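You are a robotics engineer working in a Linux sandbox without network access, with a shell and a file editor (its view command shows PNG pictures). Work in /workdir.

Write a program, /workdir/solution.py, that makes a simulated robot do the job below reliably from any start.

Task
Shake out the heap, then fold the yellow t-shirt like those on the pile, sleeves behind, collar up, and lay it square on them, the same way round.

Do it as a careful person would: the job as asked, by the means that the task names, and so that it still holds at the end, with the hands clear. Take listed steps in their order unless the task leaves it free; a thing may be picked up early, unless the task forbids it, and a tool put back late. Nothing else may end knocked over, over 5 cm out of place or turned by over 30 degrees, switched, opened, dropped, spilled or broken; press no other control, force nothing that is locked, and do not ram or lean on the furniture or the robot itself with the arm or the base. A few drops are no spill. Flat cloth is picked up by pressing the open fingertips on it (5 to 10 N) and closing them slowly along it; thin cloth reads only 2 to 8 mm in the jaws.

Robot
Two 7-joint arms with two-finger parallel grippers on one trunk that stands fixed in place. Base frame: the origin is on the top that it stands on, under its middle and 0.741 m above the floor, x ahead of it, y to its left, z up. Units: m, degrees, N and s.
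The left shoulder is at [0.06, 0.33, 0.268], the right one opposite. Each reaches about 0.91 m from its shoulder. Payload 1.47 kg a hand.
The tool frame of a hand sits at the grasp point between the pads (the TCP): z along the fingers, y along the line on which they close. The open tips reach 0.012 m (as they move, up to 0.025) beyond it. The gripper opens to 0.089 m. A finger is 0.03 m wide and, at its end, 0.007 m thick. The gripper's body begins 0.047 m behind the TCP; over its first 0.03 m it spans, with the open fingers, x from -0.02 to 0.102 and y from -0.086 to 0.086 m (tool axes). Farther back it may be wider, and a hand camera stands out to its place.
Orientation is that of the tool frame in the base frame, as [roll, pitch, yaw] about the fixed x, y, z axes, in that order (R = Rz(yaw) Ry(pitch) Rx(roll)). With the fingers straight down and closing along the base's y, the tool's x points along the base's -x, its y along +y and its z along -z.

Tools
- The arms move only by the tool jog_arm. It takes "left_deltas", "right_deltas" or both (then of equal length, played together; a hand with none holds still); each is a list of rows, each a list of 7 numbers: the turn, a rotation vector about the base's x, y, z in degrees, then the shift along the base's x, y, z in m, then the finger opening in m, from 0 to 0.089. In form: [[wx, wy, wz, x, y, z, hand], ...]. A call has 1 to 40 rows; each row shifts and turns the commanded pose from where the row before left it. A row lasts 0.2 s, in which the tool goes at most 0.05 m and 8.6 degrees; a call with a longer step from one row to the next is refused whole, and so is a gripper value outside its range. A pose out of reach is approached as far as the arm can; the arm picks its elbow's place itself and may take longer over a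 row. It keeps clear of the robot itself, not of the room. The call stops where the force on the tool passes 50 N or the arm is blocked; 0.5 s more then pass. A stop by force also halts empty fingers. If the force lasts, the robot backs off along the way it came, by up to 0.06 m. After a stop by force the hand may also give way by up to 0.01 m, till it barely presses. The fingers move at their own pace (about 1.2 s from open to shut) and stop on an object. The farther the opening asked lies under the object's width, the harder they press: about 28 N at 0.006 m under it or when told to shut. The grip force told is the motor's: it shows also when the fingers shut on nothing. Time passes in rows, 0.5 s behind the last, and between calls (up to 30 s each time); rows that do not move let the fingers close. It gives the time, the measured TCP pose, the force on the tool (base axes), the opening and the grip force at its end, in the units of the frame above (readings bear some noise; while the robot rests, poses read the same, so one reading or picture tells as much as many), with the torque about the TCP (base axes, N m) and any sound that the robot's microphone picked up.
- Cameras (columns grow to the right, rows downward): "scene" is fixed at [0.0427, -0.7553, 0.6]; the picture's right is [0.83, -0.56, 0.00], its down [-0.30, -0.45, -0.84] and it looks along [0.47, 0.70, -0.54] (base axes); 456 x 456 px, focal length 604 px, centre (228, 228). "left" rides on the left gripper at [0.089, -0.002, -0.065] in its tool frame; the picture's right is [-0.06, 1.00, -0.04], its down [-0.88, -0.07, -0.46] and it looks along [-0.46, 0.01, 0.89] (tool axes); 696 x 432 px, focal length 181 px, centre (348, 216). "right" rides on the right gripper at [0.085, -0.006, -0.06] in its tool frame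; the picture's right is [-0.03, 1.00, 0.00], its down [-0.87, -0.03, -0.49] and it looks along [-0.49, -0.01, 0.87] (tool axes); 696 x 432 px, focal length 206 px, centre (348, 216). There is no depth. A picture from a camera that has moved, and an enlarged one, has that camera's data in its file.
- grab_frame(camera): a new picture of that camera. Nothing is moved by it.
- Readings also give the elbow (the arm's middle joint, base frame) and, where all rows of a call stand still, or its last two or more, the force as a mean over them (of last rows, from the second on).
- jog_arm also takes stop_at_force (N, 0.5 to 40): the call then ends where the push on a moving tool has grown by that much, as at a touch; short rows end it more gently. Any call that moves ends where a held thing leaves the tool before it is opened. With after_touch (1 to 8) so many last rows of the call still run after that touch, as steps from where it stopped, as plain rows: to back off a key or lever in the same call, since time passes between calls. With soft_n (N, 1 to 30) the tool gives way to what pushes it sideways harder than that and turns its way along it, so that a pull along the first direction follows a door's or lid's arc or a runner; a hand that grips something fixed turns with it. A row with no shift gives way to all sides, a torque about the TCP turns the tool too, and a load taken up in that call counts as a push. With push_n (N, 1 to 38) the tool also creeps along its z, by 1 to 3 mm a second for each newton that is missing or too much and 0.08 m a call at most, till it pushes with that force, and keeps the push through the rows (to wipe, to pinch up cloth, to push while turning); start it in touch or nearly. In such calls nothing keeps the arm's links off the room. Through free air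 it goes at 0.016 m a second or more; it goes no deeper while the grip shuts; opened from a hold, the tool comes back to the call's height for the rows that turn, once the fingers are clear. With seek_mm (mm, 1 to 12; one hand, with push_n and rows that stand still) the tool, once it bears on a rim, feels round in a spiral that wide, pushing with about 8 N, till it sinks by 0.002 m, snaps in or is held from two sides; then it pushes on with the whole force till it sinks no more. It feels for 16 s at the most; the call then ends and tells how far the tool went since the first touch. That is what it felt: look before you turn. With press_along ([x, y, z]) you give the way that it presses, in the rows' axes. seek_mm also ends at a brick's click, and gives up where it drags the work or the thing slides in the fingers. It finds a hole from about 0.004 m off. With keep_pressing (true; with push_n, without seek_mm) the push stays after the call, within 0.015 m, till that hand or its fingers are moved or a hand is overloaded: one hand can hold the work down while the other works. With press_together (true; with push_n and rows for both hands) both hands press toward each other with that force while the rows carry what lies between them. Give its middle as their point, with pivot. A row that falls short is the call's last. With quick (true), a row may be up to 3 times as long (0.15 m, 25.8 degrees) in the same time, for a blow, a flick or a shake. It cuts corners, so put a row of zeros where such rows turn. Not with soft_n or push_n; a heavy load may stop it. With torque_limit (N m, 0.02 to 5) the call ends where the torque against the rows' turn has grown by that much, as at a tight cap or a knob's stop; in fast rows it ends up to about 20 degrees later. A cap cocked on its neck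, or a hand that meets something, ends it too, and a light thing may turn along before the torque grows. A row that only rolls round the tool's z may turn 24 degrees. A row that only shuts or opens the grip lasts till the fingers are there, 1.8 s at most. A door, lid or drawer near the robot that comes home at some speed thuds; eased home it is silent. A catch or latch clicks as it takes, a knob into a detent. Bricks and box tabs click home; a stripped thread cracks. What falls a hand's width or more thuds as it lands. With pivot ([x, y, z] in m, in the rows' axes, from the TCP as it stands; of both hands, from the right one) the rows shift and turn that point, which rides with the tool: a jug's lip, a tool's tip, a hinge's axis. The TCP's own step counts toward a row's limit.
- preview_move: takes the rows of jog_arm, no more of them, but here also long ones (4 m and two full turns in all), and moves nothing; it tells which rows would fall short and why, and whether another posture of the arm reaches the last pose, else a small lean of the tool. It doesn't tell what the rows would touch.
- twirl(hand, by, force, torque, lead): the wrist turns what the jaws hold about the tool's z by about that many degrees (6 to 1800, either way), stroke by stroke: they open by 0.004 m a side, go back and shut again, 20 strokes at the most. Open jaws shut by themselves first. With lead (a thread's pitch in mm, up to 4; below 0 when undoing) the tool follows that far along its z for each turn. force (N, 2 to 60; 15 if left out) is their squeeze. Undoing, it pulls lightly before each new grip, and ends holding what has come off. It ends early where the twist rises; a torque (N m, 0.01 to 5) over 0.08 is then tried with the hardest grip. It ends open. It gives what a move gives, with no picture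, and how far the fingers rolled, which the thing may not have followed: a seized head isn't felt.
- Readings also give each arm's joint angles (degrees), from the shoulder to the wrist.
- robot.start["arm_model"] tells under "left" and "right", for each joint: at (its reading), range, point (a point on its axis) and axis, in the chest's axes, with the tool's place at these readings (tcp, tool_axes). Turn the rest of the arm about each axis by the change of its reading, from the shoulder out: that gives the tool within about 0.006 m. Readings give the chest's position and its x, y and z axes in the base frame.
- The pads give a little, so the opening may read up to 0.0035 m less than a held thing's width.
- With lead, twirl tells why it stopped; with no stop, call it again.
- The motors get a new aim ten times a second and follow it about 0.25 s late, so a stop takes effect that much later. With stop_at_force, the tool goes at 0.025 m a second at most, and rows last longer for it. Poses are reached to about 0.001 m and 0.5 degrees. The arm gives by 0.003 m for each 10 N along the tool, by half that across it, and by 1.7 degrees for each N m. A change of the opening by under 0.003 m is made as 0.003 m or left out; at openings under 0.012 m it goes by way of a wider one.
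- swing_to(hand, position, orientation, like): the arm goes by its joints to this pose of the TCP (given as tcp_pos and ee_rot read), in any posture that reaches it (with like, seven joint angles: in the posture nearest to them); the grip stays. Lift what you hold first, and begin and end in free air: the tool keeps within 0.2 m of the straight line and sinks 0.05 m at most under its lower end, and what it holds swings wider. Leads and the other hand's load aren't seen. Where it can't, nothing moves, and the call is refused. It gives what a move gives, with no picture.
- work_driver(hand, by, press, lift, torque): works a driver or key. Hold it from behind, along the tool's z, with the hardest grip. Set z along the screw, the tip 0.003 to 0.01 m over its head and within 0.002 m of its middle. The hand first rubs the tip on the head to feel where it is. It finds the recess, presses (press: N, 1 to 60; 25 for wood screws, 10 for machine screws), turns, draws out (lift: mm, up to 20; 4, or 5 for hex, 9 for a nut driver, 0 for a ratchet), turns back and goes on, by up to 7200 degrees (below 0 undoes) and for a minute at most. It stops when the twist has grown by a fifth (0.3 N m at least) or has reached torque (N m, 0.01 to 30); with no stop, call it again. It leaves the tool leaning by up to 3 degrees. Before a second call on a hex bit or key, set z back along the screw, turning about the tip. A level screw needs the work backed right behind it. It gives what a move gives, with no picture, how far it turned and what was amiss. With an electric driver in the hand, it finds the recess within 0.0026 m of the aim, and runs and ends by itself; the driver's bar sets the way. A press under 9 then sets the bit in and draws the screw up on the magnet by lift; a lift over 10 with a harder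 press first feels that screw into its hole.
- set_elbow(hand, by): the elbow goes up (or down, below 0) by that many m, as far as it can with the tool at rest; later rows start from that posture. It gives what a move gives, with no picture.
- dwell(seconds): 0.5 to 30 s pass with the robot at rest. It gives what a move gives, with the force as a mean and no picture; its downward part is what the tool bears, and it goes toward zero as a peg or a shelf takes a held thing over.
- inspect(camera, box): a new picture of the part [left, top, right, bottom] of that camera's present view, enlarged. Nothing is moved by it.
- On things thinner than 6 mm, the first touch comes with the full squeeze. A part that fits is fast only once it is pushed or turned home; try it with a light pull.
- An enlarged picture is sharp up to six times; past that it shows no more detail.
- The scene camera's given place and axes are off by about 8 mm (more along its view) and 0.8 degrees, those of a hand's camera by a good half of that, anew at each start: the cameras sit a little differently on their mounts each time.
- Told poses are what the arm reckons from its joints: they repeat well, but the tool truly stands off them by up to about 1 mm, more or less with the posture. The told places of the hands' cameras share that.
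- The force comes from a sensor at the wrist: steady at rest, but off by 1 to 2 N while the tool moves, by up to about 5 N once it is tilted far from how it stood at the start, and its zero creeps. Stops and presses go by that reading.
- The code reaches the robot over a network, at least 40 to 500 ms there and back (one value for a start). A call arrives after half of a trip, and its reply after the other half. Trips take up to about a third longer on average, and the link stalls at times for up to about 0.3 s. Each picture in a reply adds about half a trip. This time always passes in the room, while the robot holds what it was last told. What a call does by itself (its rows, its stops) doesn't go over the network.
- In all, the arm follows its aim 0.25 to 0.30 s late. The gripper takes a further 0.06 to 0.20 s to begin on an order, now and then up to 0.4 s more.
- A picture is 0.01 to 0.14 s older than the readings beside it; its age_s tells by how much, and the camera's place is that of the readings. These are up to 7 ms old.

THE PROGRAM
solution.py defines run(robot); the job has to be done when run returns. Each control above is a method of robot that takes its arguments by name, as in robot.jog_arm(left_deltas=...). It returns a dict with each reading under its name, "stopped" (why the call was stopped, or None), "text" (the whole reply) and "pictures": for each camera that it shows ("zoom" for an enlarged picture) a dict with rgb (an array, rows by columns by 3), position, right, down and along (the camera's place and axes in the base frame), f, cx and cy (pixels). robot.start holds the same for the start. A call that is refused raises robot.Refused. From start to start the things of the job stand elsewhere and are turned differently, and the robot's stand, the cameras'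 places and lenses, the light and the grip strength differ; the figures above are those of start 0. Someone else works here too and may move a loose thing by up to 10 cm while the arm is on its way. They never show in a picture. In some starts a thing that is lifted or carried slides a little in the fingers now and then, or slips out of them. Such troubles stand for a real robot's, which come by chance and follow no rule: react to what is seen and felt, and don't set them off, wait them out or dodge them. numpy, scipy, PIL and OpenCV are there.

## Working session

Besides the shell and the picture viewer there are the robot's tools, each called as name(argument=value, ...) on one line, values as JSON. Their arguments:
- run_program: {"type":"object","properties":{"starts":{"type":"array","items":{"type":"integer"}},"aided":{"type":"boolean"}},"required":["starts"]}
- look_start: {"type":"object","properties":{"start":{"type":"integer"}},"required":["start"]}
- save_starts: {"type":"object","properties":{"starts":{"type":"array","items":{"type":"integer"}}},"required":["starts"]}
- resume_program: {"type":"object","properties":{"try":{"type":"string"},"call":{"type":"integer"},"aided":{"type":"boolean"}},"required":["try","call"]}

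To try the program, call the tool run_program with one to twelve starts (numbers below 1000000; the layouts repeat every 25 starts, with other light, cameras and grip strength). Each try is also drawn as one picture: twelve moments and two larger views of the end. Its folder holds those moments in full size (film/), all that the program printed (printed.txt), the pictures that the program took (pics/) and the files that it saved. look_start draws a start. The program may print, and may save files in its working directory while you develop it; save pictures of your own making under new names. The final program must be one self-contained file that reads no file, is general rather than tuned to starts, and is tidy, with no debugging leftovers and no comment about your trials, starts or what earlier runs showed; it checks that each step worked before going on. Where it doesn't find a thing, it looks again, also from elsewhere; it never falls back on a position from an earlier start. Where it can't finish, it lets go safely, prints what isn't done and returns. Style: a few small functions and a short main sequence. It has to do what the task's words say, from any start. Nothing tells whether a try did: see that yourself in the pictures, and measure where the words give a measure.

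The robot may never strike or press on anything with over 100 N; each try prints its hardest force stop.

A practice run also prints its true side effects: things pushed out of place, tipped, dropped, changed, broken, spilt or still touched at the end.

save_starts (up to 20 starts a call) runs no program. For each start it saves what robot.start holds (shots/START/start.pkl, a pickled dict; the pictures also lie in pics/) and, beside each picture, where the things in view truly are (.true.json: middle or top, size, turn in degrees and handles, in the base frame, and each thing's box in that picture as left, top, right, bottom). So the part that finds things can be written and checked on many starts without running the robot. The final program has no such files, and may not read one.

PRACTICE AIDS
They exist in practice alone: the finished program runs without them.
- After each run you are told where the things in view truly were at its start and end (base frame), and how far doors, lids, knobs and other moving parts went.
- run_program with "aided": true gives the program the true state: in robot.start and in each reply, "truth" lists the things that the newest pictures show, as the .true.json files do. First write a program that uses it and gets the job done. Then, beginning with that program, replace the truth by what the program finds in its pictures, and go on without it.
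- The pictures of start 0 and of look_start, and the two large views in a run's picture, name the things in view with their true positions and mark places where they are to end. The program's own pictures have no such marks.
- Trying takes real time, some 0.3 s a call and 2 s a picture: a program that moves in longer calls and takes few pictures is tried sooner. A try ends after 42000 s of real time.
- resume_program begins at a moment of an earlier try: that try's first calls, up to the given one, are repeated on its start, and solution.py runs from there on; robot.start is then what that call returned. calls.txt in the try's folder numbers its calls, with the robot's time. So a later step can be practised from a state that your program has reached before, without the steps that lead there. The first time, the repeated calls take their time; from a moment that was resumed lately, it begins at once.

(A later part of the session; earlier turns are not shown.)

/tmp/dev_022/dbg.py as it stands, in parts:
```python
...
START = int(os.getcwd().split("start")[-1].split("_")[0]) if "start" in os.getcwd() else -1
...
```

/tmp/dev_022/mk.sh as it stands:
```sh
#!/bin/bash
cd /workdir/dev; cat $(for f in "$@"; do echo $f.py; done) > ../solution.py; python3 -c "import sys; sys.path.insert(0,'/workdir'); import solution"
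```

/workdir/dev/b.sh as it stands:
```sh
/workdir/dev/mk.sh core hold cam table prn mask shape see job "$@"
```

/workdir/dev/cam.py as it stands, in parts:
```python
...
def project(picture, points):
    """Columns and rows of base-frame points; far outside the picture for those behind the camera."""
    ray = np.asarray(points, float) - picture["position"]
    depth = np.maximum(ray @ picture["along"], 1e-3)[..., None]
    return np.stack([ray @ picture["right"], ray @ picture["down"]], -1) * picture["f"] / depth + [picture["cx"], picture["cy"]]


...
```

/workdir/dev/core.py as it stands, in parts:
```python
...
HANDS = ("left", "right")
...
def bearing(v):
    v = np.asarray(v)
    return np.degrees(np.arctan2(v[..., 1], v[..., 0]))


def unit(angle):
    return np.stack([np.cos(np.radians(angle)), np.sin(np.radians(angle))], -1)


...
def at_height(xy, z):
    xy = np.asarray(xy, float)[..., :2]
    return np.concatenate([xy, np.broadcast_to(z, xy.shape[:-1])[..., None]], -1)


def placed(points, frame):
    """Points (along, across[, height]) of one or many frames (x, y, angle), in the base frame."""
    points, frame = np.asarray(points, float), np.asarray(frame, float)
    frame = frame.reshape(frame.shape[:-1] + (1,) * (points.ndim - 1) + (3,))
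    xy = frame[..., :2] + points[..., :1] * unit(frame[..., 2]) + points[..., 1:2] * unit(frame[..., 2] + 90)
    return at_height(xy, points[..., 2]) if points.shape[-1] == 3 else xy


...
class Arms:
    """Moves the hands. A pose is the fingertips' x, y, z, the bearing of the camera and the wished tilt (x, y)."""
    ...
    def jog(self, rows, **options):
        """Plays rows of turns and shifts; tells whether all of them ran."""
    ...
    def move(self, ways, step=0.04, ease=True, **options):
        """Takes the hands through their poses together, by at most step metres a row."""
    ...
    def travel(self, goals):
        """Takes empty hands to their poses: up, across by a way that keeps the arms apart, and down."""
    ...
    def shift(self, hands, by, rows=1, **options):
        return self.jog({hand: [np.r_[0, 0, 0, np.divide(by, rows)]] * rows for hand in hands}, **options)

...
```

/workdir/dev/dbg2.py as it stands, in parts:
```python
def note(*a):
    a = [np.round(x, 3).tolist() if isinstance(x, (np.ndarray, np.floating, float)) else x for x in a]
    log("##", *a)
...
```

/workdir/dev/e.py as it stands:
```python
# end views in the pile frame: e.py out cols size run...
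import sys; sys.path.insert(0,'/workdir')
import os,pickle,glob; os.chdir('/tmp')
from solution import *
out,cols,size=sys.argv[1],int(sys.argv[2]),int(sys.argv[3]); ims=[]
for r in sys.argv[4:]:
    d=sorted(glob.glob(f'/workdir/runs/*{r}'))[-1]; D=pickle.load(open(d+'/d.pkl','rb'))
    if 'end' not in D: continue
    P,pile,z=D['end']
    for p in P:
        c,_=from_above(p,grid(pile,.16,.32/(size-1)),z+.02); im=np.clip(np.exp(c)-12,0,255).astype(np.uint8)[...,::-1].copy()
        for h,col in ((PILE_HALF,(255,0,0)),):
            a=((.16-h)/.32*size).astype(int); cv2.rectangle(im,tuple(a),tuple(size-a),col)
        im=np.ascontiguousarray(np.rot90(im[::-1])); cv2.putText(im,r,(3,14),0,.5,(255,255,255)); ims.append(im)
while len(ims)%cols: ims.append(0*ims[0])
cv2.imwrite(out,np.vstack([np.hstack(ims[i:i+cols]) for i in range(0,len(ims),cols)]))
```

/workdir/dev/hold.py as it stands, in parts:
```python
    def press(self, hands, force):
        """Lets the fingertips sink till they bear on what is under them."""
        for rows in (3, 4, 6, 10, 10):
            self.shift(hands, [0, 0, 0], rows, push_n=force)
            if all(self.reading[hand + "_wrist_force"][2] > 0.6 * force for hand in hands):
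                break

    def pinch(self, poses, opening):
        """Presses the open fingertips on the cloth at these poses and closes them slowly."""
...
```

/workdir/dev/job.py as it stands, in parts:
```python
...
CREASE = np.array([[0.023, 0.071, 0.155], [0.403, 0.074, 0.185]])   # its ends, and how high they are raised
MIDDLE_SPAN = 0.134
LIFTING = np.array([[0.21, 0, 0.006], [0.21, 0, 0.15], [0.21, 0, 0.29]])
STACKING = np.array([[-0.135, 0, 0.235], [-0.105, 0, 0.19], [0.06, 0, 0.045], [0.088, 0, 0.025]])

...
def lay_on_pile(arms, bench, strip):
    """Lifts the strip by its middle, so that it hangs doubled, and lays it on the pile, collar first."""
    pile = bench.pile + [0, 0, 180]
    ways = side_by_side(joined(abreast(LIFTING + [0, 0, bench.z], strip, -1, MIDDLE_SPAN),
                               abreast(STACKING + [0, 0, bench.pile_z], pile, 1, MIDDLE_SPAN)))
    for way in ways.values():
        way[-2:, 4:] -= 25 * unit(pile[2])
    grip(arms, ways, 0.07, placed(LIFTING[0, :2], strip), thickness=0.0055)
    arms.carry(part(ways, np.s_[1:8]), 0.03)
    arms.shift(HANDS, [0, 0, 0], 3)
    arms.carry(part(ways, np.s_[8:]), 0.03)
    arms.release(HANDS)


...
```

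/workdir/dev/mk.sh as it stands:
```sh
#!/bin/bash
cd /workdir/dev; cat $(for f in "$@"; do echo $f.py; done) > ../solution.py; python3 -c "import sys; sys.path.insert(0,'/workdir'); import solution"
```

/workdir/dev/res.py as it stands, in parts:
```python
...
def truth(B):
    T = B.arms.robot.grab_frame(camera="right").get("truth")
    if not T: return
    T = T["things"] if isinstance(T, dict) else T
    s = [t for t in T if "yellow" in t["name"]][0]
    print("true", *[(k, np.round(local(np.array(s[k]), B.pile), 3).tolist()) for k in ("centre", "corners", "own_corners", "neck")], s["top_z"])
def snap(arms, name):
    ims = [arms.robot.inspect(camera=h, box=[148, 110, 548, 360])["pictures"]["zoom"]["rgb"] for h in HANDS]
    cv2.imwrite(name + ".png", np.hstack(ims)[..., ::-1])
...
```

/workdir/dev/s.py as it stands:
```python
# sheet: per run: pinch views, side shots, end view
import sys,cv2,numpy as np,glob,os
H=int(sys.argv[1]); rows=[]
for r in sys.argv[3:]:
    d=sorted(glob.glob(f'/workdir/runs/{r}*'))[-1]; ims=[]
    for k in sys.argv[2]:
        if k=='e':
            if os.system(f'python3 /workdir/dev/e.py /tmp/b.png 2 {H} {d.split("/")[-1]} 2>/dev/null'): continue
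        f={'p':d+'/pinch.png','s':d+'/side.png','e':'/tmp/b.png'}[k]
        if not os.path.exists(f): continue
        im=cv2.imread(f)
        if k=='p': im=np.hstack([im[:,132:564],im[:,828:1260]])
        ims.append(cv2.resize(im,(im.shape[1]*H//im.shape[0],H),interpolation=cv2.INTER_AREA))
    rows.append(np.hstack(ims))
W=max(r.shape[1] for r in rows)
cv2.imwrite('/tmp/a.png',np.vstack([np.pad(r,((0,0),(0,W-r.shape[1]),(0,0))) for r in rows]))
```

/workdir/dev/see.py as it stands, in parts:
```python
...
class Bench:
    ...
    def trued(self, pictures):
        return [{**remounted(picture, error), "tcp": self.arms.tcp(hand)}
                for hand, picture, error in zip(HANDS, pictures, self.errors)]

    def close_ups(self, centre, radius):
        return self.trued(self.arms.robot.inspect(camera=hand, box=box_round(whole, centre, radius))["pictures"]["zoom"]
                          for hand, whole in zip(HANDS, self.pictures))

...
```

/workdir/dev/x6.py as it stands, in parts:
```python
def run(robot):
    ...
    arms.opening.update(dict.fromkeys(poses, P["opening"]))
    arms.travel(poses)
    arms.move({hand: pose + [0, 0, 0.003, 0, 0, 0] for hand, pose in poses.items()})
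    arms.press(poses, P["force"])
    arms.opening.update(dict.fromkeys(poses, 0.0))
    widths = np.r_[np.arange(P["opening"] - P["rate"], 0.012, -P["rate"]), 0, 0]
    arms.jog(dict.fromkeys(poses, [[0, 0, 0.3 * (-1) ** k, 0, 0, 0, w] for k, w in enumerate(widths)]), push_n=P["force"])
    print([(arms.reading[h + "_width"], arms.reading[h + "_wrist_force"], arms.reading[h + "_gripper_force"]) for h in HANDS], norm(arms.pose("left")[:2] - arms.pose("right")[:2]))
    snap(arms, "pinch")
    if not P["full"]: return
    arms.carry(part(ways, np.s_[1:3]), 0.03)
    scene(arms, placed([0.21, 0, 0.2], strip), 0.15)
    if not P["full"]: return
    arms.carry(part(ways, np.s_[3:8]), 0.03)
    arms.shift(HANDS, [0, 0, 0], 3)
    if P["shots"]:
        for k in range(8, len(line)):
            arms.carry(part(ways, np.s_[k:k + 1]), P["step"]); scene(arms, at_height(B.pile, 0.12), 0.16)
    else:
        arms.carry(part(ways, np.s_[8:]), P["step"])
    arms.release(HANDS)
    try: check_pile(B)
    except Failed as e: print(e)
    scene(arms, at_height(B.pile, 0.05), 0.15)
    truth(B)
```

```bash
cd /workdir; python3 - <<'E'
s=open('dev/x6.py').read()
s=s.replace('''    snap(arms, "pinch")
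''','''    if P.get("again"):
        up, op = P["again"]
        snap(arms, "pinch0")
        arms.shift(HANDS, [0, 0, up], 4)
        arms.shift(HANDS, [0, 0, 0.02 - up], 4)
        arms.opening.update(dict.fromkeys(poses, op))
        arms.shift(HANDS, [0, 0, 0.004], 5)
        snap(arms, "pinch1")
        arms.shift(HANDS, [0, 0, -0.02], 2)
        arms.press(poses, 5)
        arms.opening.update(dict.fromkeys(poses, 0.0))
        widths = np.r_[np.arange(op - P["rate"], 0.012, -P["rate"]), 0, 0]
        arms.jog(dict.fromkeys(poses, [[0, 0, 0.3 * (-1) ** k, 0, 0, 0, w] for k, w in enumerate(widths)]), push_n=5)
        print("again", [arms.reading[h + "_width"] for h in HANDS])
    snap(arms, "pinch")
''')
open('dev/x6.py','w').write(s)
E
echo '[{"at":0.18,"full":false},{"opening":0.03,"again":[0.06,0.045],"full":false}]' > dev/queue.json; dev/b.sh dbg dbg2 res x6
```

```text
(no output)
```

resume_program(try="031_start527", call=120)

```text
start 527: the program ran to its end; ended at 163 s after 7 calls; force stops 0; side effects: child tee is still touched; picture: runs/038_start527/film.png
truly, at the start (base frame, m): yellow t-shirt middle [0.257, -0.275, 0.031], its own corners (two of the hem, then the upper outer ends) [[0.229, -0.201, 0.001], [0.258, -0.268, 0.001], [0.178, -0.352, 0.0], [0.314, -0.2, 0.0]], the middle of its top edge [0.261, -0.362, 0.005], 21% lying open; folded t-shirt middle [0.385, 0.188, 0.031], turned 115.0 degrees; folded t-shirt middle [0.384, 0.2, 0.009], turned 113.0 degrees
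truly, at the end (base frame, m): yellow t-shirt middle [0.358, -0.123, 0.013], its own corners (two of the hem, then the upper outer ends) [[0.545, -0.168, 0.004], [0.533, -0.139, 0.001], [0.289, -0.175, 0.003], [0.269, -0.089, 0.015]], the middle of its top edge [0.189, -0.093, 0.001], 40% lying open; folded t-shirt middle [0.385, 0.188, 0.031], turned 115.0 degrees; folded t-shirt middle [0.384, 0.2, 0.009], turned 113.0 degrees
{'at': 0.18, 'full': False}
[(0.0051, [-0.2, -1.2, 6.9], 22.6), (0.004, [0.3, -0.2, 6.2], 22.3)] 0.1265877864497397
```

resume_program(try="031_start527", call=120)

```text
start 527: the program ran to its end; ended at 177 s after 19 calls; force stops 0; side effects: child tee is still touched; picture: runs/039_start527/film.png
truly, at the start (base frame, m): yellow t-shirt middle [0.257, -0.275, 0.031], its own corners (two of the hem, then the upper outer ends) [[0.229, -0.201, 0.001], [0.258, -0.268, 0.001], [0.178, -0.352, 0.0], [0.314, -0.2, 0.0]], the middle of its top edge [0.261, -0.362, 0.005], 21% lying open; folded t-shirt middle [0.385, 0.188, 0.031], turned 115.0 degrees; folded t-shirt middle [0.384, 0.2, 0.009], turned 113.0 degrees
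truly, at the end (base frame, m): yellow t-shirt middle [0.353, -0.119, 0.013], its own corners (two of the hem, then the upper outer ends) [[0.544, -0.155, 0.006], [0.526, -0.135, 0.001], [0.287, -0.171, 0.003], [0.267, -0.087, 0.017]], the middle of its top edge [0.186, -0.095, 0.001], 39% lying open; folded t-shirt middle [0.385, 0.188, 0.031], turned 115.0 degrees; folded t-shirt middle [0.384, 0.2, 0.009], turned 113.0 degrees
{'opening': 0.03, 'again': [0.06, 0.045], 'full': False}
[(0.0036, [1.0, 0.0, 6.6], 9.7), (0.0044, [-1.2, -2.1, 12.5], 7.3)] 0.12861677757315482
again [0.0044, 0.0036]
```

```bash
cd /workdir; python3 - <<'E'
import cv2,numpy as np
cv2.imwrite('/tmp/a.png',cv2.resize(np.vstack([cv2.imread(f'runs/{r}.png') for r in ('038_start527/pinch','039_start527/pinch0','039_start527/pinch1','039_start527/pinch')]),None,fx=.8,fy=.8,interpolation=cv2.INTER_AREA))
E
```

```text
(no output)
```

View /tmp/a.png

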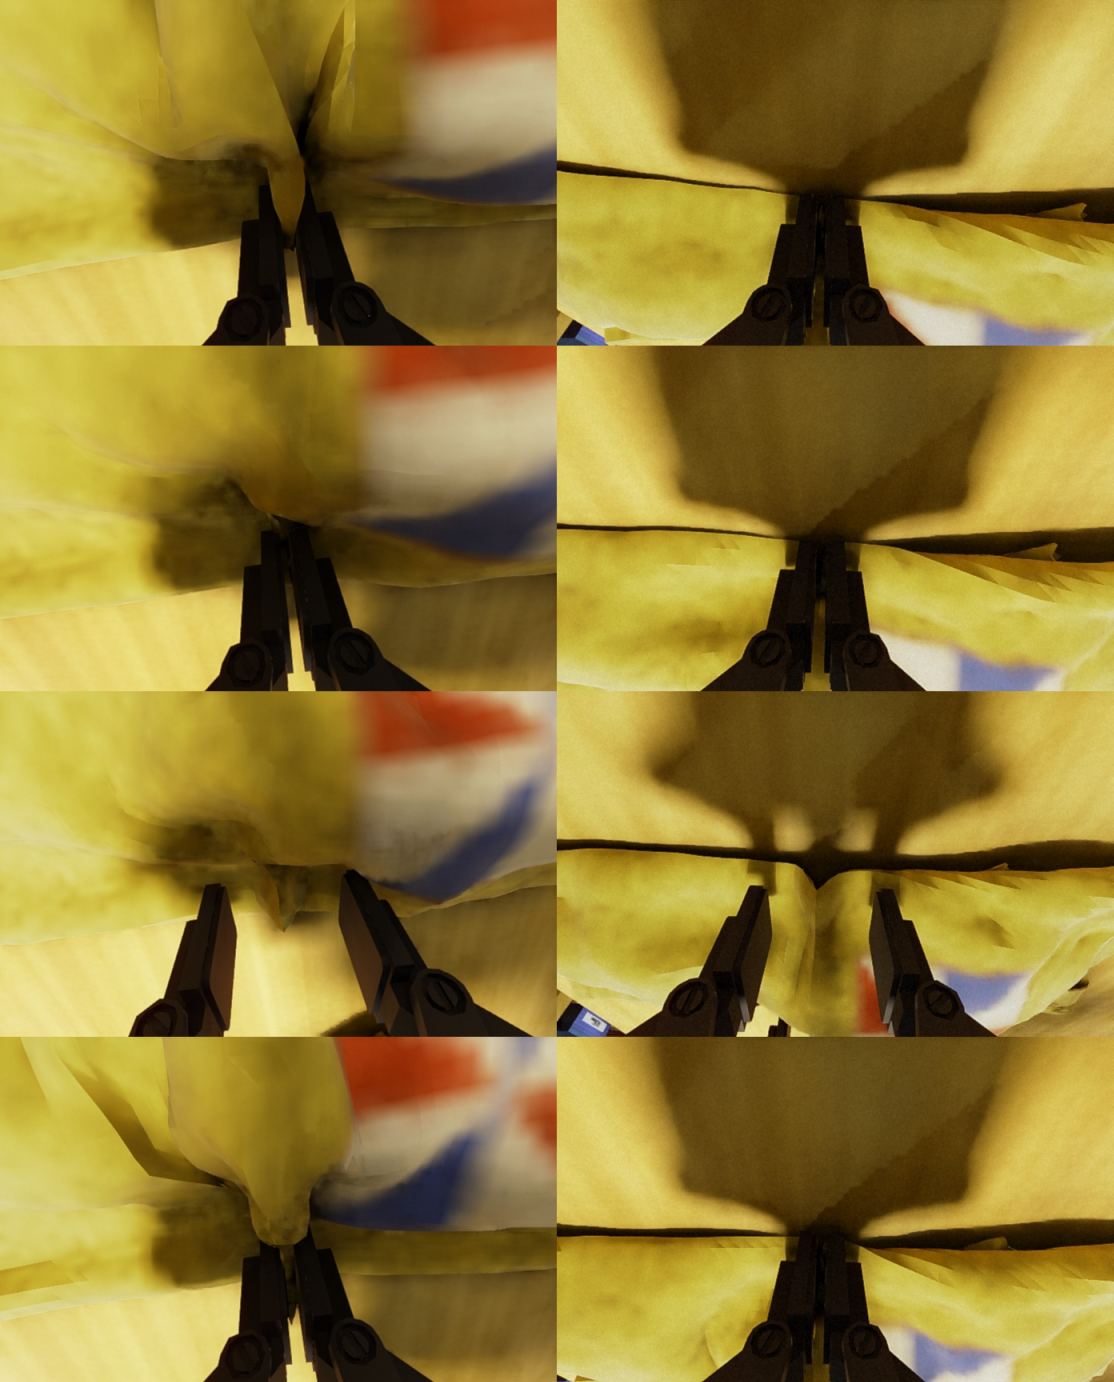

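```bash
cd /workdir
cat >> dev/res.py <<'E'
def side_views(B):
    poses = {}
    for hand, tip in (("left", placed([-0.3, -0.03], B.pile)), ("right", placed([-0.03, 0.25], B.pile))):
        to = bearing(B.pile[:2] - tip)
        poses[hand] = np.r_[tip, 0.16, to + 180, 25 * unit(to)]
    poses["left"] = np.r_[max(B.pile[0], .33) + .1, B.pile[1] + .3, .16, 70, 20 * unit(-110)]
    B.arms.travel(poses); B.arms.move({h: p - [0, 0, .11, 0, 0, 0] for h, p in poses.items()})
    B.pictures = B.trued(B.arms.robot.grab_frame(camera=hand)["pictures"][hand] for hand in HANDS)
    cv2.imwrite("low.png", np.hstack([p["rgb"] for p in B.close_ups(B.pile, 0.14)])[..., ::-1])
E
sed -i 's/    scene(arms, at_height(B.pile, 0.05), 0.15)//; s/^    truth(B)/    truth(B); side_views(B)/' dev/x6.py
sed -i "s#'s':d+'/side.png',#'s':d+'/side.png','l':d+'/low.png',#" dev/s.py
echo '[{"at":0.215,"path":[[-0.135,0,0.235],[-0.135,0,0.175],[0.05,0,0.05],[0.084,0,0.025]]}]' > dev/queue.json; dev/b.sh dbg dbg2 res x6
```

```text
(no output)
```

resume_program(try="031_start527", call=120, aided=true)

```text
start 527: the program ran to its end; ended at 197 s after 35 calls; force stops 0; side effects: none; picture: runs/040_start527/film.png
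truly, at the start (base frame, m): yellow t-shirt middle [0.257, -0.275, 0.031], its own corners (two of the hem, then the upper outer ends) [[0.229, -0.201, 0.001], [0.258, -0.268, 0.001], [0.178, -0.352, 0.0], [0.314, -0.2, 0.0]], the middle of its top edge [0.261, -0.362, 0.005], 21% lying open; folded t-shirt middle [0.385, 0.188, 0.031], turned 115.0 degrees; folded t-shirt middle [0.384, 0.2, 0.009], turned 113.0 degrees
truly, at the end (base frame, m): yellow t-shirt middle [0.389, 0.201, 0.065], its own corners (two of the hem, then the upper outer ends) [[0.348, 0.154, 0.062], [0.305, 0.203, 0.053], [0.36, 0.164, 0.074], [0.336, 0.199, 0.08]], the middle of its top edge [0.289, 0.16, 0.043], 26% lying open; folded t-shirt middle [0.385, 0.188, 0.031], turned 115.0 degrees; folded t-shirt middle [0.384, 0.2, 0.009], turned 113.0 degrees
{'at': 0.215, 'path': [[-0.135, 0, 0.235], [-0.135, 0, 0.175], [0.05, 0, 0.05], [0.084, 0, 0.025]]}
[(0.0044, [-0.8, -0.3, 8.7], 19.9), (0.0044, [-2.4, -1.7, 15.0], 9.2)] 0.12747838914140522
STOP t=177.9 None ['right hand out of reach, approached as far as the arm can: row 6 (row 6: the arm is stretched; short by 0.021 m and 0.0 degrees)']
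end t=187 ([-0.001, -0.007], -2.0) [-0.114 -0.113] [0.108 0.097] pile [3.87000e-01 1.91000e-01 2.04759e+02] -0.0009 0.0368
true ('centre', [-0.006, -0.008]) ('corners', [[0.089, -0.105], [0.079, 0.09], [-0.103, 0.08], [-0.101, -0.082]]) ('own_corners', [[0.051, 0.017], [0.069, -0.045], [0.036, 0.013], [0.043, -0.028]]) ('neck', [0.102, -0.013]) 0.1
```

```bash
cd /workdir; python3 dev/s.py 360 le 040
```

```text
(no output)
```

View /tmp/a.png

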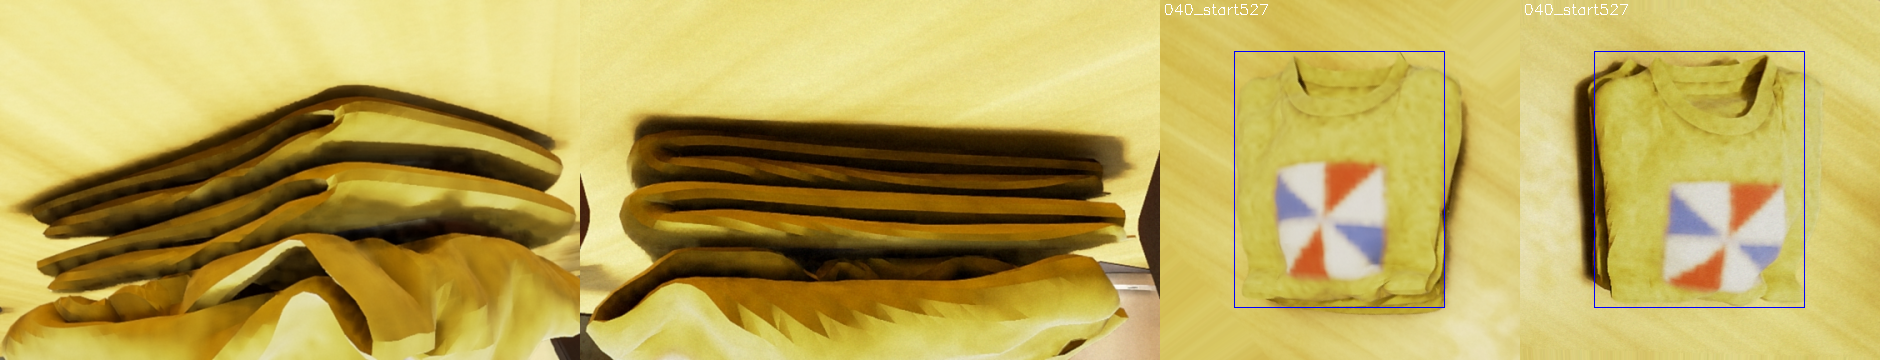

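```bash
cd /workdir; ls runs/040_start527/pics | tail -12 | tr '\n' ' '; python3 - <<'E'
import cv2,numpy as np,glob
fs=[sorted(glob.glob(f'runs/040_start527/pics/*{h}.png'))[-1] for h in ('left','right')]
cv2.imwrite('/tmp/a.png',np.hstack([cv2.resize(cv2.imread(f)[::-1,::-1][60:300,188:508],None,fx=2.5,fy=2.5,interpolation=cv2.INTER_CUBIC) for f in fs]))
E
```

```text
172_zoom.json 172_zoom.png 173_right.json 173_right.png 178_left.json 178_left.png 179_right.json 179_right.png 180_zoom.json 180_zoom.png 181_zoom.json 181_zoom.png 
```

View /tmp/a.png

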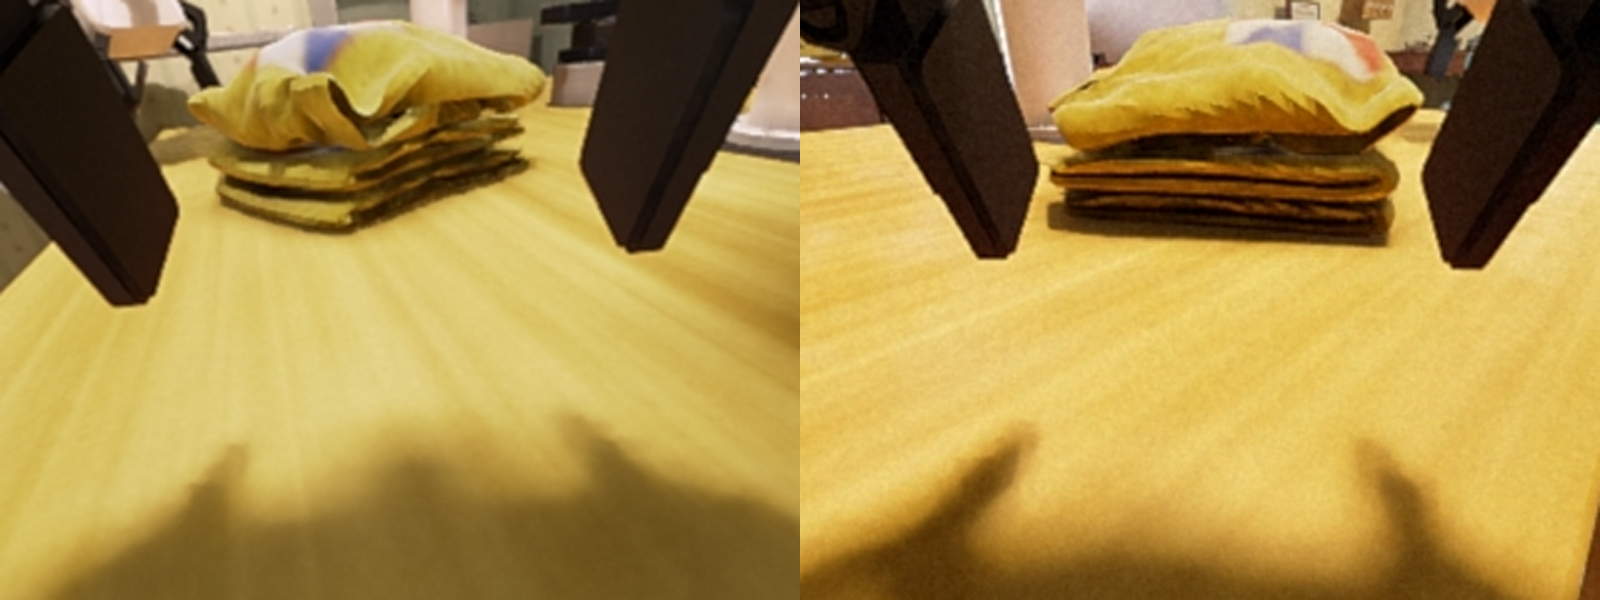

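```bash
cd /workdir; python3 - <<'E'
s=open('dev/job.py').read()
s=s.replace("LIFTING = np.array([[0.21, 0, 0.006], [0.21, 0, 0.15], [0.21, 0, 0.29]])","LIFTING = np.array([[0.213, 0, 0.006], [0.213, 0, 0.15], [0.213, 0, 0.29]])")
s=s.replace("[[-0.135, 0, 0.235], [-0.105, 0, 0.19], [0.06, 0, 0.045], [0.088, 0, 0.025]]","[[-0.135, 0, 0.235], [-0.13, 0, 0.175], [0.052, 0, 0.05], [0.086, 0, 0.025]]")
s=s.replace("placed(LIFTING[0, :2], strip), thickness=0.0055)","placed(LIFTING[0, :2], strip))")
open('dev/job.py','w').write(s)
s=open('dev/res.py').read()
s=s[:s.index('def side_views')]+'''LOW = []
def side_views(B):
    tip = placed([-0.02, 0.27], B.pile); to = bearing(B.pile[:2] - tip)
    poses = {"right": np.r_[tip, 0.16, to + 180, 30 * unit(to)]}
    B.arms.travel(poses); B.arms.move({h: p - [0, 0, .1, 0, 0, 0] for h, p in poses.items()})
    p = B.arms.robot.grab_frame(camera="right")["pictures"]["right"]; c = project(p, at_height(B.pile, 0.05))
    LOW.append(B.arms.robot.inspect(camera="right", box=[int(v) for v in (*(c - [100, 62]), *(c + [100, 62]))])["pictures"]["zoom"]["rgb"][::-1, ::-1, ::-1])
    cv2.imwrite("low.png", np.hstack(LOW))
'''
open('dev/res.py','w').write(s)
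E
cat > dev/x7.py <<'E'
CREASE[:, 1] = {531: (0.08, 0.073), 533: (0.08, 0.073), 538: (0.076, 0.072), 541: (0.076, 0.072), 546: (0.084, 0.07), 548: (0.084, 0.07)}[START]
_p = Arms.pinch
def pinch(self, poses, opening):
    _p(self, poses, opening)
    if opening == 0.07: print([self.reading[h + "_width"] for h in HANDS]); snap(self, "pinch")
Arms.pinch = pinch
_c = check_pile
def check_pile(B):
    arms = B.arms
    for k in range(2):
        try: _c(B)
        except Failed as e: print(e)
        truth(B); side_views(B)
        if k: return
        for along, across in ((-0.04, 0), (0.03, 0.03), (0.03, -0.03), (-0.04, -0.05), (-0.04, 0.05)):
            pose = np.r_[placed([along, across, B.pile_z + 0.085], B.pile), B.pile[2] + 90, 0, 0]
            if across == 0: arms.travel({"right": pose})
            arms.move({"right": np.array([pose, pose - [0, 0, 0.072, 0, 0, 0]])})
            arms.shift(["right"], [0, 0, 0], 4, push_n=6)
            note("pat", arms.pose("right")[2] - B.pile_z, arms.reading["right_wrist_force"])
            arms.shift(["right"], [0, 0, 0.075], 3)
E
dev/b.sh dbg dbg2 res x7
```

```text
Traceback (most recent call last):
  File "<string>", line 1, in <module>
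    import sys; sys.path.insert(0,'/workdir'); import solution
                                               ^^^^^^^^^^^^^^^
  File "/workdir/solution.py", line 1075, in <module>
    CREASE[:, 1] = {531: (0.08, 0.073), 533: (0.08, 0.073), 538: (0.076, 0.072), 541: (0.076, 0.072), 546: (0.084, 0.07), 548: (0.084, 0.07)}[START]
                   ~~~~~~~~~~~~~~~~~~~~~~~~~~~~~~~~~~~~~~~~~~~~~~~~~~~~~~~~~~~~~~~~~~~~~~~~~~~~~~~~~~~~~~~~~~~~~~~~~~~~~~~~~~~~~~~~~~~~~~~~~~^^^^^^^
KeyError: -1
```

run_program(starts=[531,533,538,541,546,548], aided=true)

```text
start 531: the program ran to its end; ended at 228 s after 188 calls; force stops 0; side effects: none; picture: runs/041_start531/film.png
truly, at the start (base frame, m): yellow t-shirt middle [0.31, -0.425, 0.024], its own corners (two of the hem, then the upper outer ends) [[0.307, -0.346, -0.007], [0.314, -0.418, -0.007], [0.21, -0.472, -0.007], [0.388, -0.371, -0.007]], the middle of its top edge [0.286, -0.508, -0.003], 21% lying open; folded t-shirt middle [0.44, 0.112, 0.023], turned 64.0 degrees; folded t-shirt middle [0.447, 0.114, 0.002], turned 61.0 degrees
truly, at the end (base frame, m): yellow t-shirt middle [0.452, 0.108, 0.046], its own corners (two of the hem, then the upper outer ends) [[0.339, 0.107, 0.035], [0.383, 0.207, 0.038], [0.404, 0.114, 0.046], [0.417, 0.155, 0.052]], the middle of its top edge [0.365, 0.165, 0.04], 26% lying open; folded t-shirt middle [0.44, 0.112, 0.023], turned 64.0 degrees; folded t-shirt middle [0.447, 0.114, 0.002], turned 61.0 degrees
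[0.0071, 0.0068]
end t=179 ([-0.007, -0.011], 0.3) [-0.122 -0.103] [0.109 0.101] pile [4.39000e-01 1.11000e-01 1.53797e+02] -0.0085 0.0307
true ('centre', [-0.012, -0.002]) ('corners', [[0.086, 0.09], [-0.116, 0.081], [-0.102, -0.087], [0.093, -0.081]]) ('own_corners', [[0.088, 0.048], [0.094, -0.06], [0.033, 0.014], [0.04, -0.029]]) ('neck', [0.093, -0.015]) 0.077
end t=221 ([-0.007, -0.012], 0.6) [-0.124 -0.102] [0.102 0.101] pile [4.39000e-01 1.11000e-01 1.53797e+02] -0.0085 0.0307
true ('centre', [-0.013, -0.003]) ('corners', [[0.085, 0.09], [-0.117, 0.082], [-0.104, -0.086], [0.091, -0.08]]) ('own_corners', [[0.088, 0.048], [0.092, -0.061], [0.032, 0.013], [0.039, -0.03]]) ('neck', [0.09, -0.016]) 0.074

start 533: the program ran to its end; ended at 244 s after 185 calls; force stops 0; side effects: none; picture: runs/041_start533/film.png
truly, at the start (base frame, m): yellow t-shirt middle [0.55, -0.364, 0.025], its own corners (two of the hem, then the upper outer ends) [[0.49, -0.312, -0.005], [0.548, -0.357, -0.005], [0.517, -0.47, -0.006], [0.564, -0.271, -0.006]], the middle of its top edge [0.594, -0.439, -0.002], 21% lying open; folded t-shirt middle [0.277, 0.059, 0.024], turned 112.0 degrees; folded t-shirt middle [0.279, 0.065, 0.003], turned 109.0 degrees
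truly, at the end (base frame, m): yellow t-shirt middle [0.292, 0.069, 0.048], its own corners (two of the hem, then the upper outer ends) [[0.224, -0.025, 0.041], [0.199, 0.075, 0.04], [0.27, 0.072, 0.055], [0.246, 0.076, 0.056]], the middle of its top edge [0.19, 0.027, 0.036], 28% lying open; folded t-shirt middle [0.277, 0.059, 0.024], turned 112.0 degrees; folded t-shirt middle [0.279, 0.065, 0.003], turned 109.0 degrees
[0.0071, 0.0076]
end t=198 ([-0.004, -0.006], 0.5) [-0.123 -0.1  ] [0.111 0.101] pile [2.78000e-01 6.20000e-02 2.01137e+02] -0.0069 0.0298
true ('centre', [-0.016, -0.003]) ('corners', [[0.076, 0.101], [-0.11, 0.083], [-0.106, -0.092], [0.098, -0.076]]) ('own_corners', [[0.081, 0.059], [0.068, -0.041], [0.003, -0.019], [0.025, -0.029]]) ('neck', [0.092, -0.003]) 0.077
end t=237 ([-0.005, -0.003], 2.4) [-0.124 -0.1  ] [0.111 0.103] pile [2.78000e-01 6.20000e-02 2.01137e+02] -0.0069 0.0298
true ('centre', [-0.015, -0.002]) ('corners', [[0.074, 0.103], [-0.112, 0.084], [-0.107, -0.091], [0.094, -0.079]]) ('own_corners', [[0.082, 0.061], [0.069, -0.041], [0.004, -0.013], [0.025, -0.025]]) ('neck', [0.095, 0.0]) 0.07

start 538: the program ran to its end; ended at 326 s after 185 calls; force stops 0; side effects: none; picture: runs/041_start538/film.png
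truly, at the start (base frame, m): yellow t-shirt middle [0.421, -0.149, 0.027], its own corners (two of the hem, then the upper outer ends) [[0.354, -0.107, -0.003], [0.418, -0.142, -0.003], [0.404, -0.258, -0.004], [0.421, -0.055, -0.004]], the middle of its top edge [0.476, -0.216, 0.0], 21% lying open
truly, at the end (base frame, m): yellow t-shirt middle [0.262, 0.262, 0.049], its own corners (two of the hem, then the upper outer ends) [[0.238, 0.158, 0.041], [0.159, 0.222, 0.042], [0.259, 0.194, 0.053], [0.207, 0.276, 0.052]], the middle of its top edge [0.191, 0.178, 0.038], 27% lying open; folded t-shirt middle [0.256, 0.253, 0.026], turned 136.0 degrees; folded t-shirt middle [0.252, 0.255, 0.005], turned 133.0 degrees
[0.0076, 0.0068]
end t=257 ([0.002, -0.005], 2.5) [-0.12  -0.094] [0.113 0.102] pile [  0.259   0.252 226.225] -0.0048 0.0286
true ('centre', [-0.008, -0.005]) ('corners', [[0.094, -0.097], [0.084, 0.092], [-0.114, 0.071], [-0.103, -0.085]]) ('own_corners', [[0.083, 0.049], [0.09, -0.051], [0.044, 0.041], [0.019, -0.052]]) ('neck', [0.101, 0.001]) 0.071
end t=311 ([0.001, -0.004], 3.3) [-0.12  -0.101] [0.113 0.099] pile [  0.259   0.252 226.225] -0.0048 0.0286
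true ('centre', [-0.01, -0.005]) ('corners', [[0.093, -0.097], [0.082, 0.093], [-0.115, 0.069], [-0.103, -0.086]]) ('own_corners', [[0.082, 0.05], [0.09, -0.051], [0.041, 0.04], [0.018, -0.054]]) ('neck', [0.1, 0.002]) 0.069

start 541: the program ran to its end; ended at 236 s after 192 calls; force stops 0; side effects: none; picture: runs/041_start541/film.png
truly, at the start (base frame, m): yellow t-shirt middle [0.344, -0.306, 0.03], its own corners (two of the hem, then the upper outer ends) [[0.276, -0.265, 0.0], [0.341, -0.299, 0.0], [0.329, -0.415, -0.001], [0.342, -0.212, -0.001]], the middle of its top edge [0.401, -0.372, 0.004], 21% lying open; folded t-shirt middle [0.167, 0.18, 0.03], turned 142.0 degrees
truly, at the end (base frame, m): yellow t-shirt middle [0.16, 0.189, 0.057], its own corners (two of the hem, then the upper outer ends) [[0.155, 0.11, 0.052], [0.072, 0.15, 0.041], [0.124, 0.16, 0.076], [0.135, 0.146, 0.076]], the middle of its top edge [0.094, 0.105, 0.042], 28% lying open; folded t-shirt middle [0.167, 0.18, 0.03], turned 142.0 degrees; folded t-shirt middle [0.162, 0.182, 0.008], turned 140.0 degrees
[0.0048, 0.0041]
STOP t=184.5 None ['right hand out of reach, approached as far as the arm can: row 6 (row 6: the arm is stretched; short by 0.025 m and 0.0 degrees)']
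end t=191 ([0.004, -0.023], -1.4) [-0.116 -0.121] [0.114 0.101] pile [1.67000e-01 1.80000e-01 2.32928e+02] -0.0018 0.0359
true ('centre', [-0.004, -0.012]) ('corners', [[0.08, -0.125], [0.079, 0.089], [-0.104, 0.08], [-0.1, -0.083]]) ('own_corners', [[0.057, 0.03], [0.081, -0.056], [0.041, -0.023], [0.048, -0.007]]) ('neck', [0.103, -0.014]) 0.096
STOP t=218.8 None ['right hand out of reach, approached as far as the arm can: row 2 (row 2: the arm would meet the other arm; short by 0.021 m and 0.0 degrees)']
end t=229 ([0.002, -0.016], -0.8) [-0.115 -0.124] [0.113 0.103] pile [1.67000e-01 1.80000e-01 2.32928e+02] -0.0018 0.0359
part of the shirt sticks out of the pile
true ('centre', [-0.003, -0.011]) ('corners', [[0.08, -0.126], [0.08, 0.091], [-0.106, 0.078], [-0.111, -0.074]]) ('own_corners', [[0.063, 0.033], [0.081, -0.058], [0.041, -0.022], [0.046, -0.005]]) ('neck', [0.103, -0.013]) 0.086

start 546: the program ran to its end; ended at 229 s after 182 calls; force stops 0; side effects: none; picture: runs/041_start546/film.png
truly, at the start (base frame, m): yellow t-shirt middle [0.497, -0.346, 0.03], its own corners (two of the hem, then the upper outer ends) [[0.434, -0.298, -0.001], [0.495, -0.339, -0.001], [0.471, -0.453, -0.001], [0.506, -0.252, -0.001]], the middle of its top edge [0.546, -0.418, 0.003], 20% lying open; folded t-shirt middle [0.258, 0.081, 0.029], turned 140.0 degrees; folded t-shirt middle [0.253, 0.087, 0.008], turned 137.0 degrees
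truly, at the end (base frame, m): yellow t-shirt middle [0.263, 0.087, 0.052], its own corners (two of the hem, then the upper outer ends) [[0.253, -0.025, 0.045], [0.167, 0.054, 0.044], [0.27, 0.032, 0.051], [0.208, 0.061, 0.054]], the middle of its top edge [0.184, 0.009, 0.041], 28% lying open; folded t-shirt middle [0.258, 0.081, 0.029], turned 140.0 degrees; folded t-shirt middle [0.253, 0.087, 0.008], turned 137.0 degrees
[0.008, 0.0068]
end t=188 ([0.006, -0.01], -0.5) [-0.119 -0.099] [0.118 0.105] pile [2.61000e-01 8.10000e-02 2.30358e+02] -0.0023 0.0334
true ('centre', [-0.005, -0.001]) ('corners', [[0.102, -0.089], [0.085, 0.103], [-0.101, 0.084], [-0.107, -0.08]]) ('own_corners', [[0.086, 0.061], [0.083, -0.055], [0.03, 0.036], [0.05, -0.028]]) ('neck', [0.106, -0.012]) 0.074
end t=222 ([0.005, -0.009], -0.2) [-0.119 -0.098] [0.114 0.105] pile [2.61000e-01 8.10000e-02 2.30358e+02] -0.0023 0.0334
true ('centre', [-0.006, -0.002]) ('corners', [[0.1, -0.089], [0.083, 0.103], [-0.107, 0.084], [-0.102, -0.087]]) ('own_corners', [[0.087, 0.062], [0.081, -0.055], [0.032, 0.039], [0.049, -0.028]]) ('neck', [0.104, -0.013]) 0.072

start 548: the program ran to its end; ended at 284 s after 191 calls; force stops 0; side effects: none; picture: runs/041_start548/film.png
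truly, at the start (base frame, m): yellow t-shirt middle [0.58, -0.266, 0.026], its own corners (two of the hem, then the upper outer ends) [[0.521, -0.213, -0.004], [0.578, -0.258, -0.004], [0.546, -0.371, -0.005], [0.595, -0.173, -0.005]], the middle of its top edge [0.624, -0.341, -0.001], 20% lying open; folded t-shirt middle [0.337, 0.098, 0.025], turned 140.0 degrees; folded t-shirt middle [0.331, 0.1, 0.004], turned 137.0 degrees
truly, at the end (base frame, m): yellow t-shirt middle [0.341, 0.109, 0.052], its own corners (two of the hem, then the upper outer ends) [[0.349, -0.017, 0.054], [0.277, 0.056, 0.045], [0.309, 0.071, 0.064], [0.294, 0.095, 0.062]], the middle of its top edge [0.259, 0.058, 0.038], 25% lying open; folded t-shirt middle [0.337, 0.098, 0.025], turned 140.0 degrees; folded t-shirt middle [0.331, 0.1, 0.004], turned 137.0 degrees
[0.0076, 0.0069]
STOP t=228.7 None ['right hand out of reach, approached as far as the arm can: row 6 (row 6: the arm is stretched; short by 0.031 m and 0.0 degrees)']
end t=235 ([0.0, -0.026], -5.8) [-0.123 -0.096] [0.102 0.101] pile [3.38000e-01 9.70000e-02 2.30857e+02] -0.0063 0.0302
true ('centre', [-0.011, -0.005]) ('corners', [[0.108, -0.079], [0.076, 0.098], [-0.107, 0.069], [-0.109, -0.083]]) ('own_corners', [[0.082, 0.081], [0.07, -0.021], [0.041, -0.008], [0.027, -0.03]]) ('neck', [0.078, -0.039]) 0.085
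end t=273 ([0.0, -0.025], -4.9) [-0.123 -0.097] [0.097 0.101] pile [3.38000e-01 9.70000e-02 2.30857e+02] -0.0063 0.0302
true ('centre', [-0.011, -0.005]) ('corners', [[0.108, -0.077], [0.075, 0.1], [-0.11, 0.072], [-0.112, -0.082]]) ('own_corners', [[0.081, 0.081], [0.07, -0.021], [0.038, -0.006], [0.029, -0.033]]) ('neck', [0.08, -0.037]) 0.08
```

```bash
cd /workdir; python3 dev/s.py 250 ple 041_start531 041_start533 041_start538 041_start541 041_start546 041_start548; for s in 531 533 538 541 546 548; do echo == $s; grep '## centred\|## pinch 0.03 ' runs/041_start$s/log.txt | cut -c1-150; done; grep '## pat' runs/041_start541/log.txt
```

```text
== 531
## centred [0.529, -0.367, 136.169] [[0.155, 0.158, 0.158, 0.186, 0.175], [-0.159, -0.156, -0.156, -0.194, -0.159]]
## pinch 0.03 [0.0041, 0.0036] [-0.005, -0.004]
## pinch 0.03 [0.0044, 0.0032] [-0.005, -0.005]
## centred [0.52, -0.36, 136.023] [[0.088, 0.087, 0.085, 0.08, 0.084], [-0.091, -0.086, -0.082, -0.081, -0.079]]
== 533
## centred [0.574, -0.404, 134.471] [[0.157, 0.162, 0.164, 0.214, 0.159], [-0.162, -0.161, -0.156, -0.202, -0.16]]
## pinch 0.03 [0.0044, 0.0039] [-0.003, -0.002]
## pinch 0.03 [0.0044, 0.0039] [-0.003, -0.002]
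## centred [0.569, -0.4, 134.05] [[0.093, 0.09, 0.084, 0.082, 0.086], [-0.087, -0.088, -0.088, -0.086, -0.08]]
== 538
## centred [0.649, 0.098, 216.024] [[0.159, 0.16, 0.163, 0.204, 0.16], [-0.162, -0.159, -0.156, -0.192, -0.177]]
## pinch 0.03 [0.0044, 0.004] [-0.001, -0.001]
## pinch 0.03 [0.0036, 0.0044] [-0.001, -0.001]
## centred [0.645, 0.092, 216.156] [[0.08, 0.084, 0.08, 0.077, 0.079], [-0.081, -0.082, -0.08, -0.079, -0.075]]
== 541
## centred [0.603, -0.18, 142.222] [[0.158, 0.161, 0.163, 0.213, 0.176], [-0.157, -0.16, -0.161, -0.198, -0.186]]
## pinch 0.03 [0.0036, 0.0024] [0.002, 0.002]
## pinch 0.03 [0.0036, 0.0029] [0.001, 0.002]
## centred [0.596, -0.175, 141.585] [[0.087, 0.078, 0.08, 0.09, 0.09], [-0.08, -0.078, -0.086, -0.083, -0.08]]
== 546
## centred [0.716, -0.249, 150.659] [[0.158, 0.16, 0.158, 0.193, 0.165], [-0.158, -0.16, -0.157, -0.203, -0.179]]
## pinch 0.03 [0.0041, 0.0036] [0.001, 0.001]
## pinch 0.03 [0.0048, 0.0041] [0.001, 0.001]
## centred [0.711, -0.252, 149.342] [[0.089, 0.089, 0.086, 0.083, 0.084], [-0.085, -0.087, -0.088, -0.085, -0.08]]
== 548
## centred [0.558, -0.432, 135.32] [[0.164, 0.163, 0.16, 0.206, 0.183], [-0.162, -0.162, -0.164, -0.207, -0.167]]
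## pinch 0.03 [0.0053, 0.0026] [-0.002, -0.003]
## pinch 0.03 [0.0043, 0.0036] [-0.003, -0.003]
## centred [0.551, -0.432, 135.073] [[0.089, 0.083, 0.078, 0.075, 0.074], [-0.086, -0.086, -0.078, -0.074, -0.072]]
## pat 0.01 [0.3, 0.3, 3.3]
## pat 0.008 [0.0, 0.1, 1.7]
## pat 0.008 [-0.3, 0.4, 2.4]
## pat 0.074 [0.1, 0.3, 0.8]
## pat 0.008 [-0.2, 0.5, 1.9]
```

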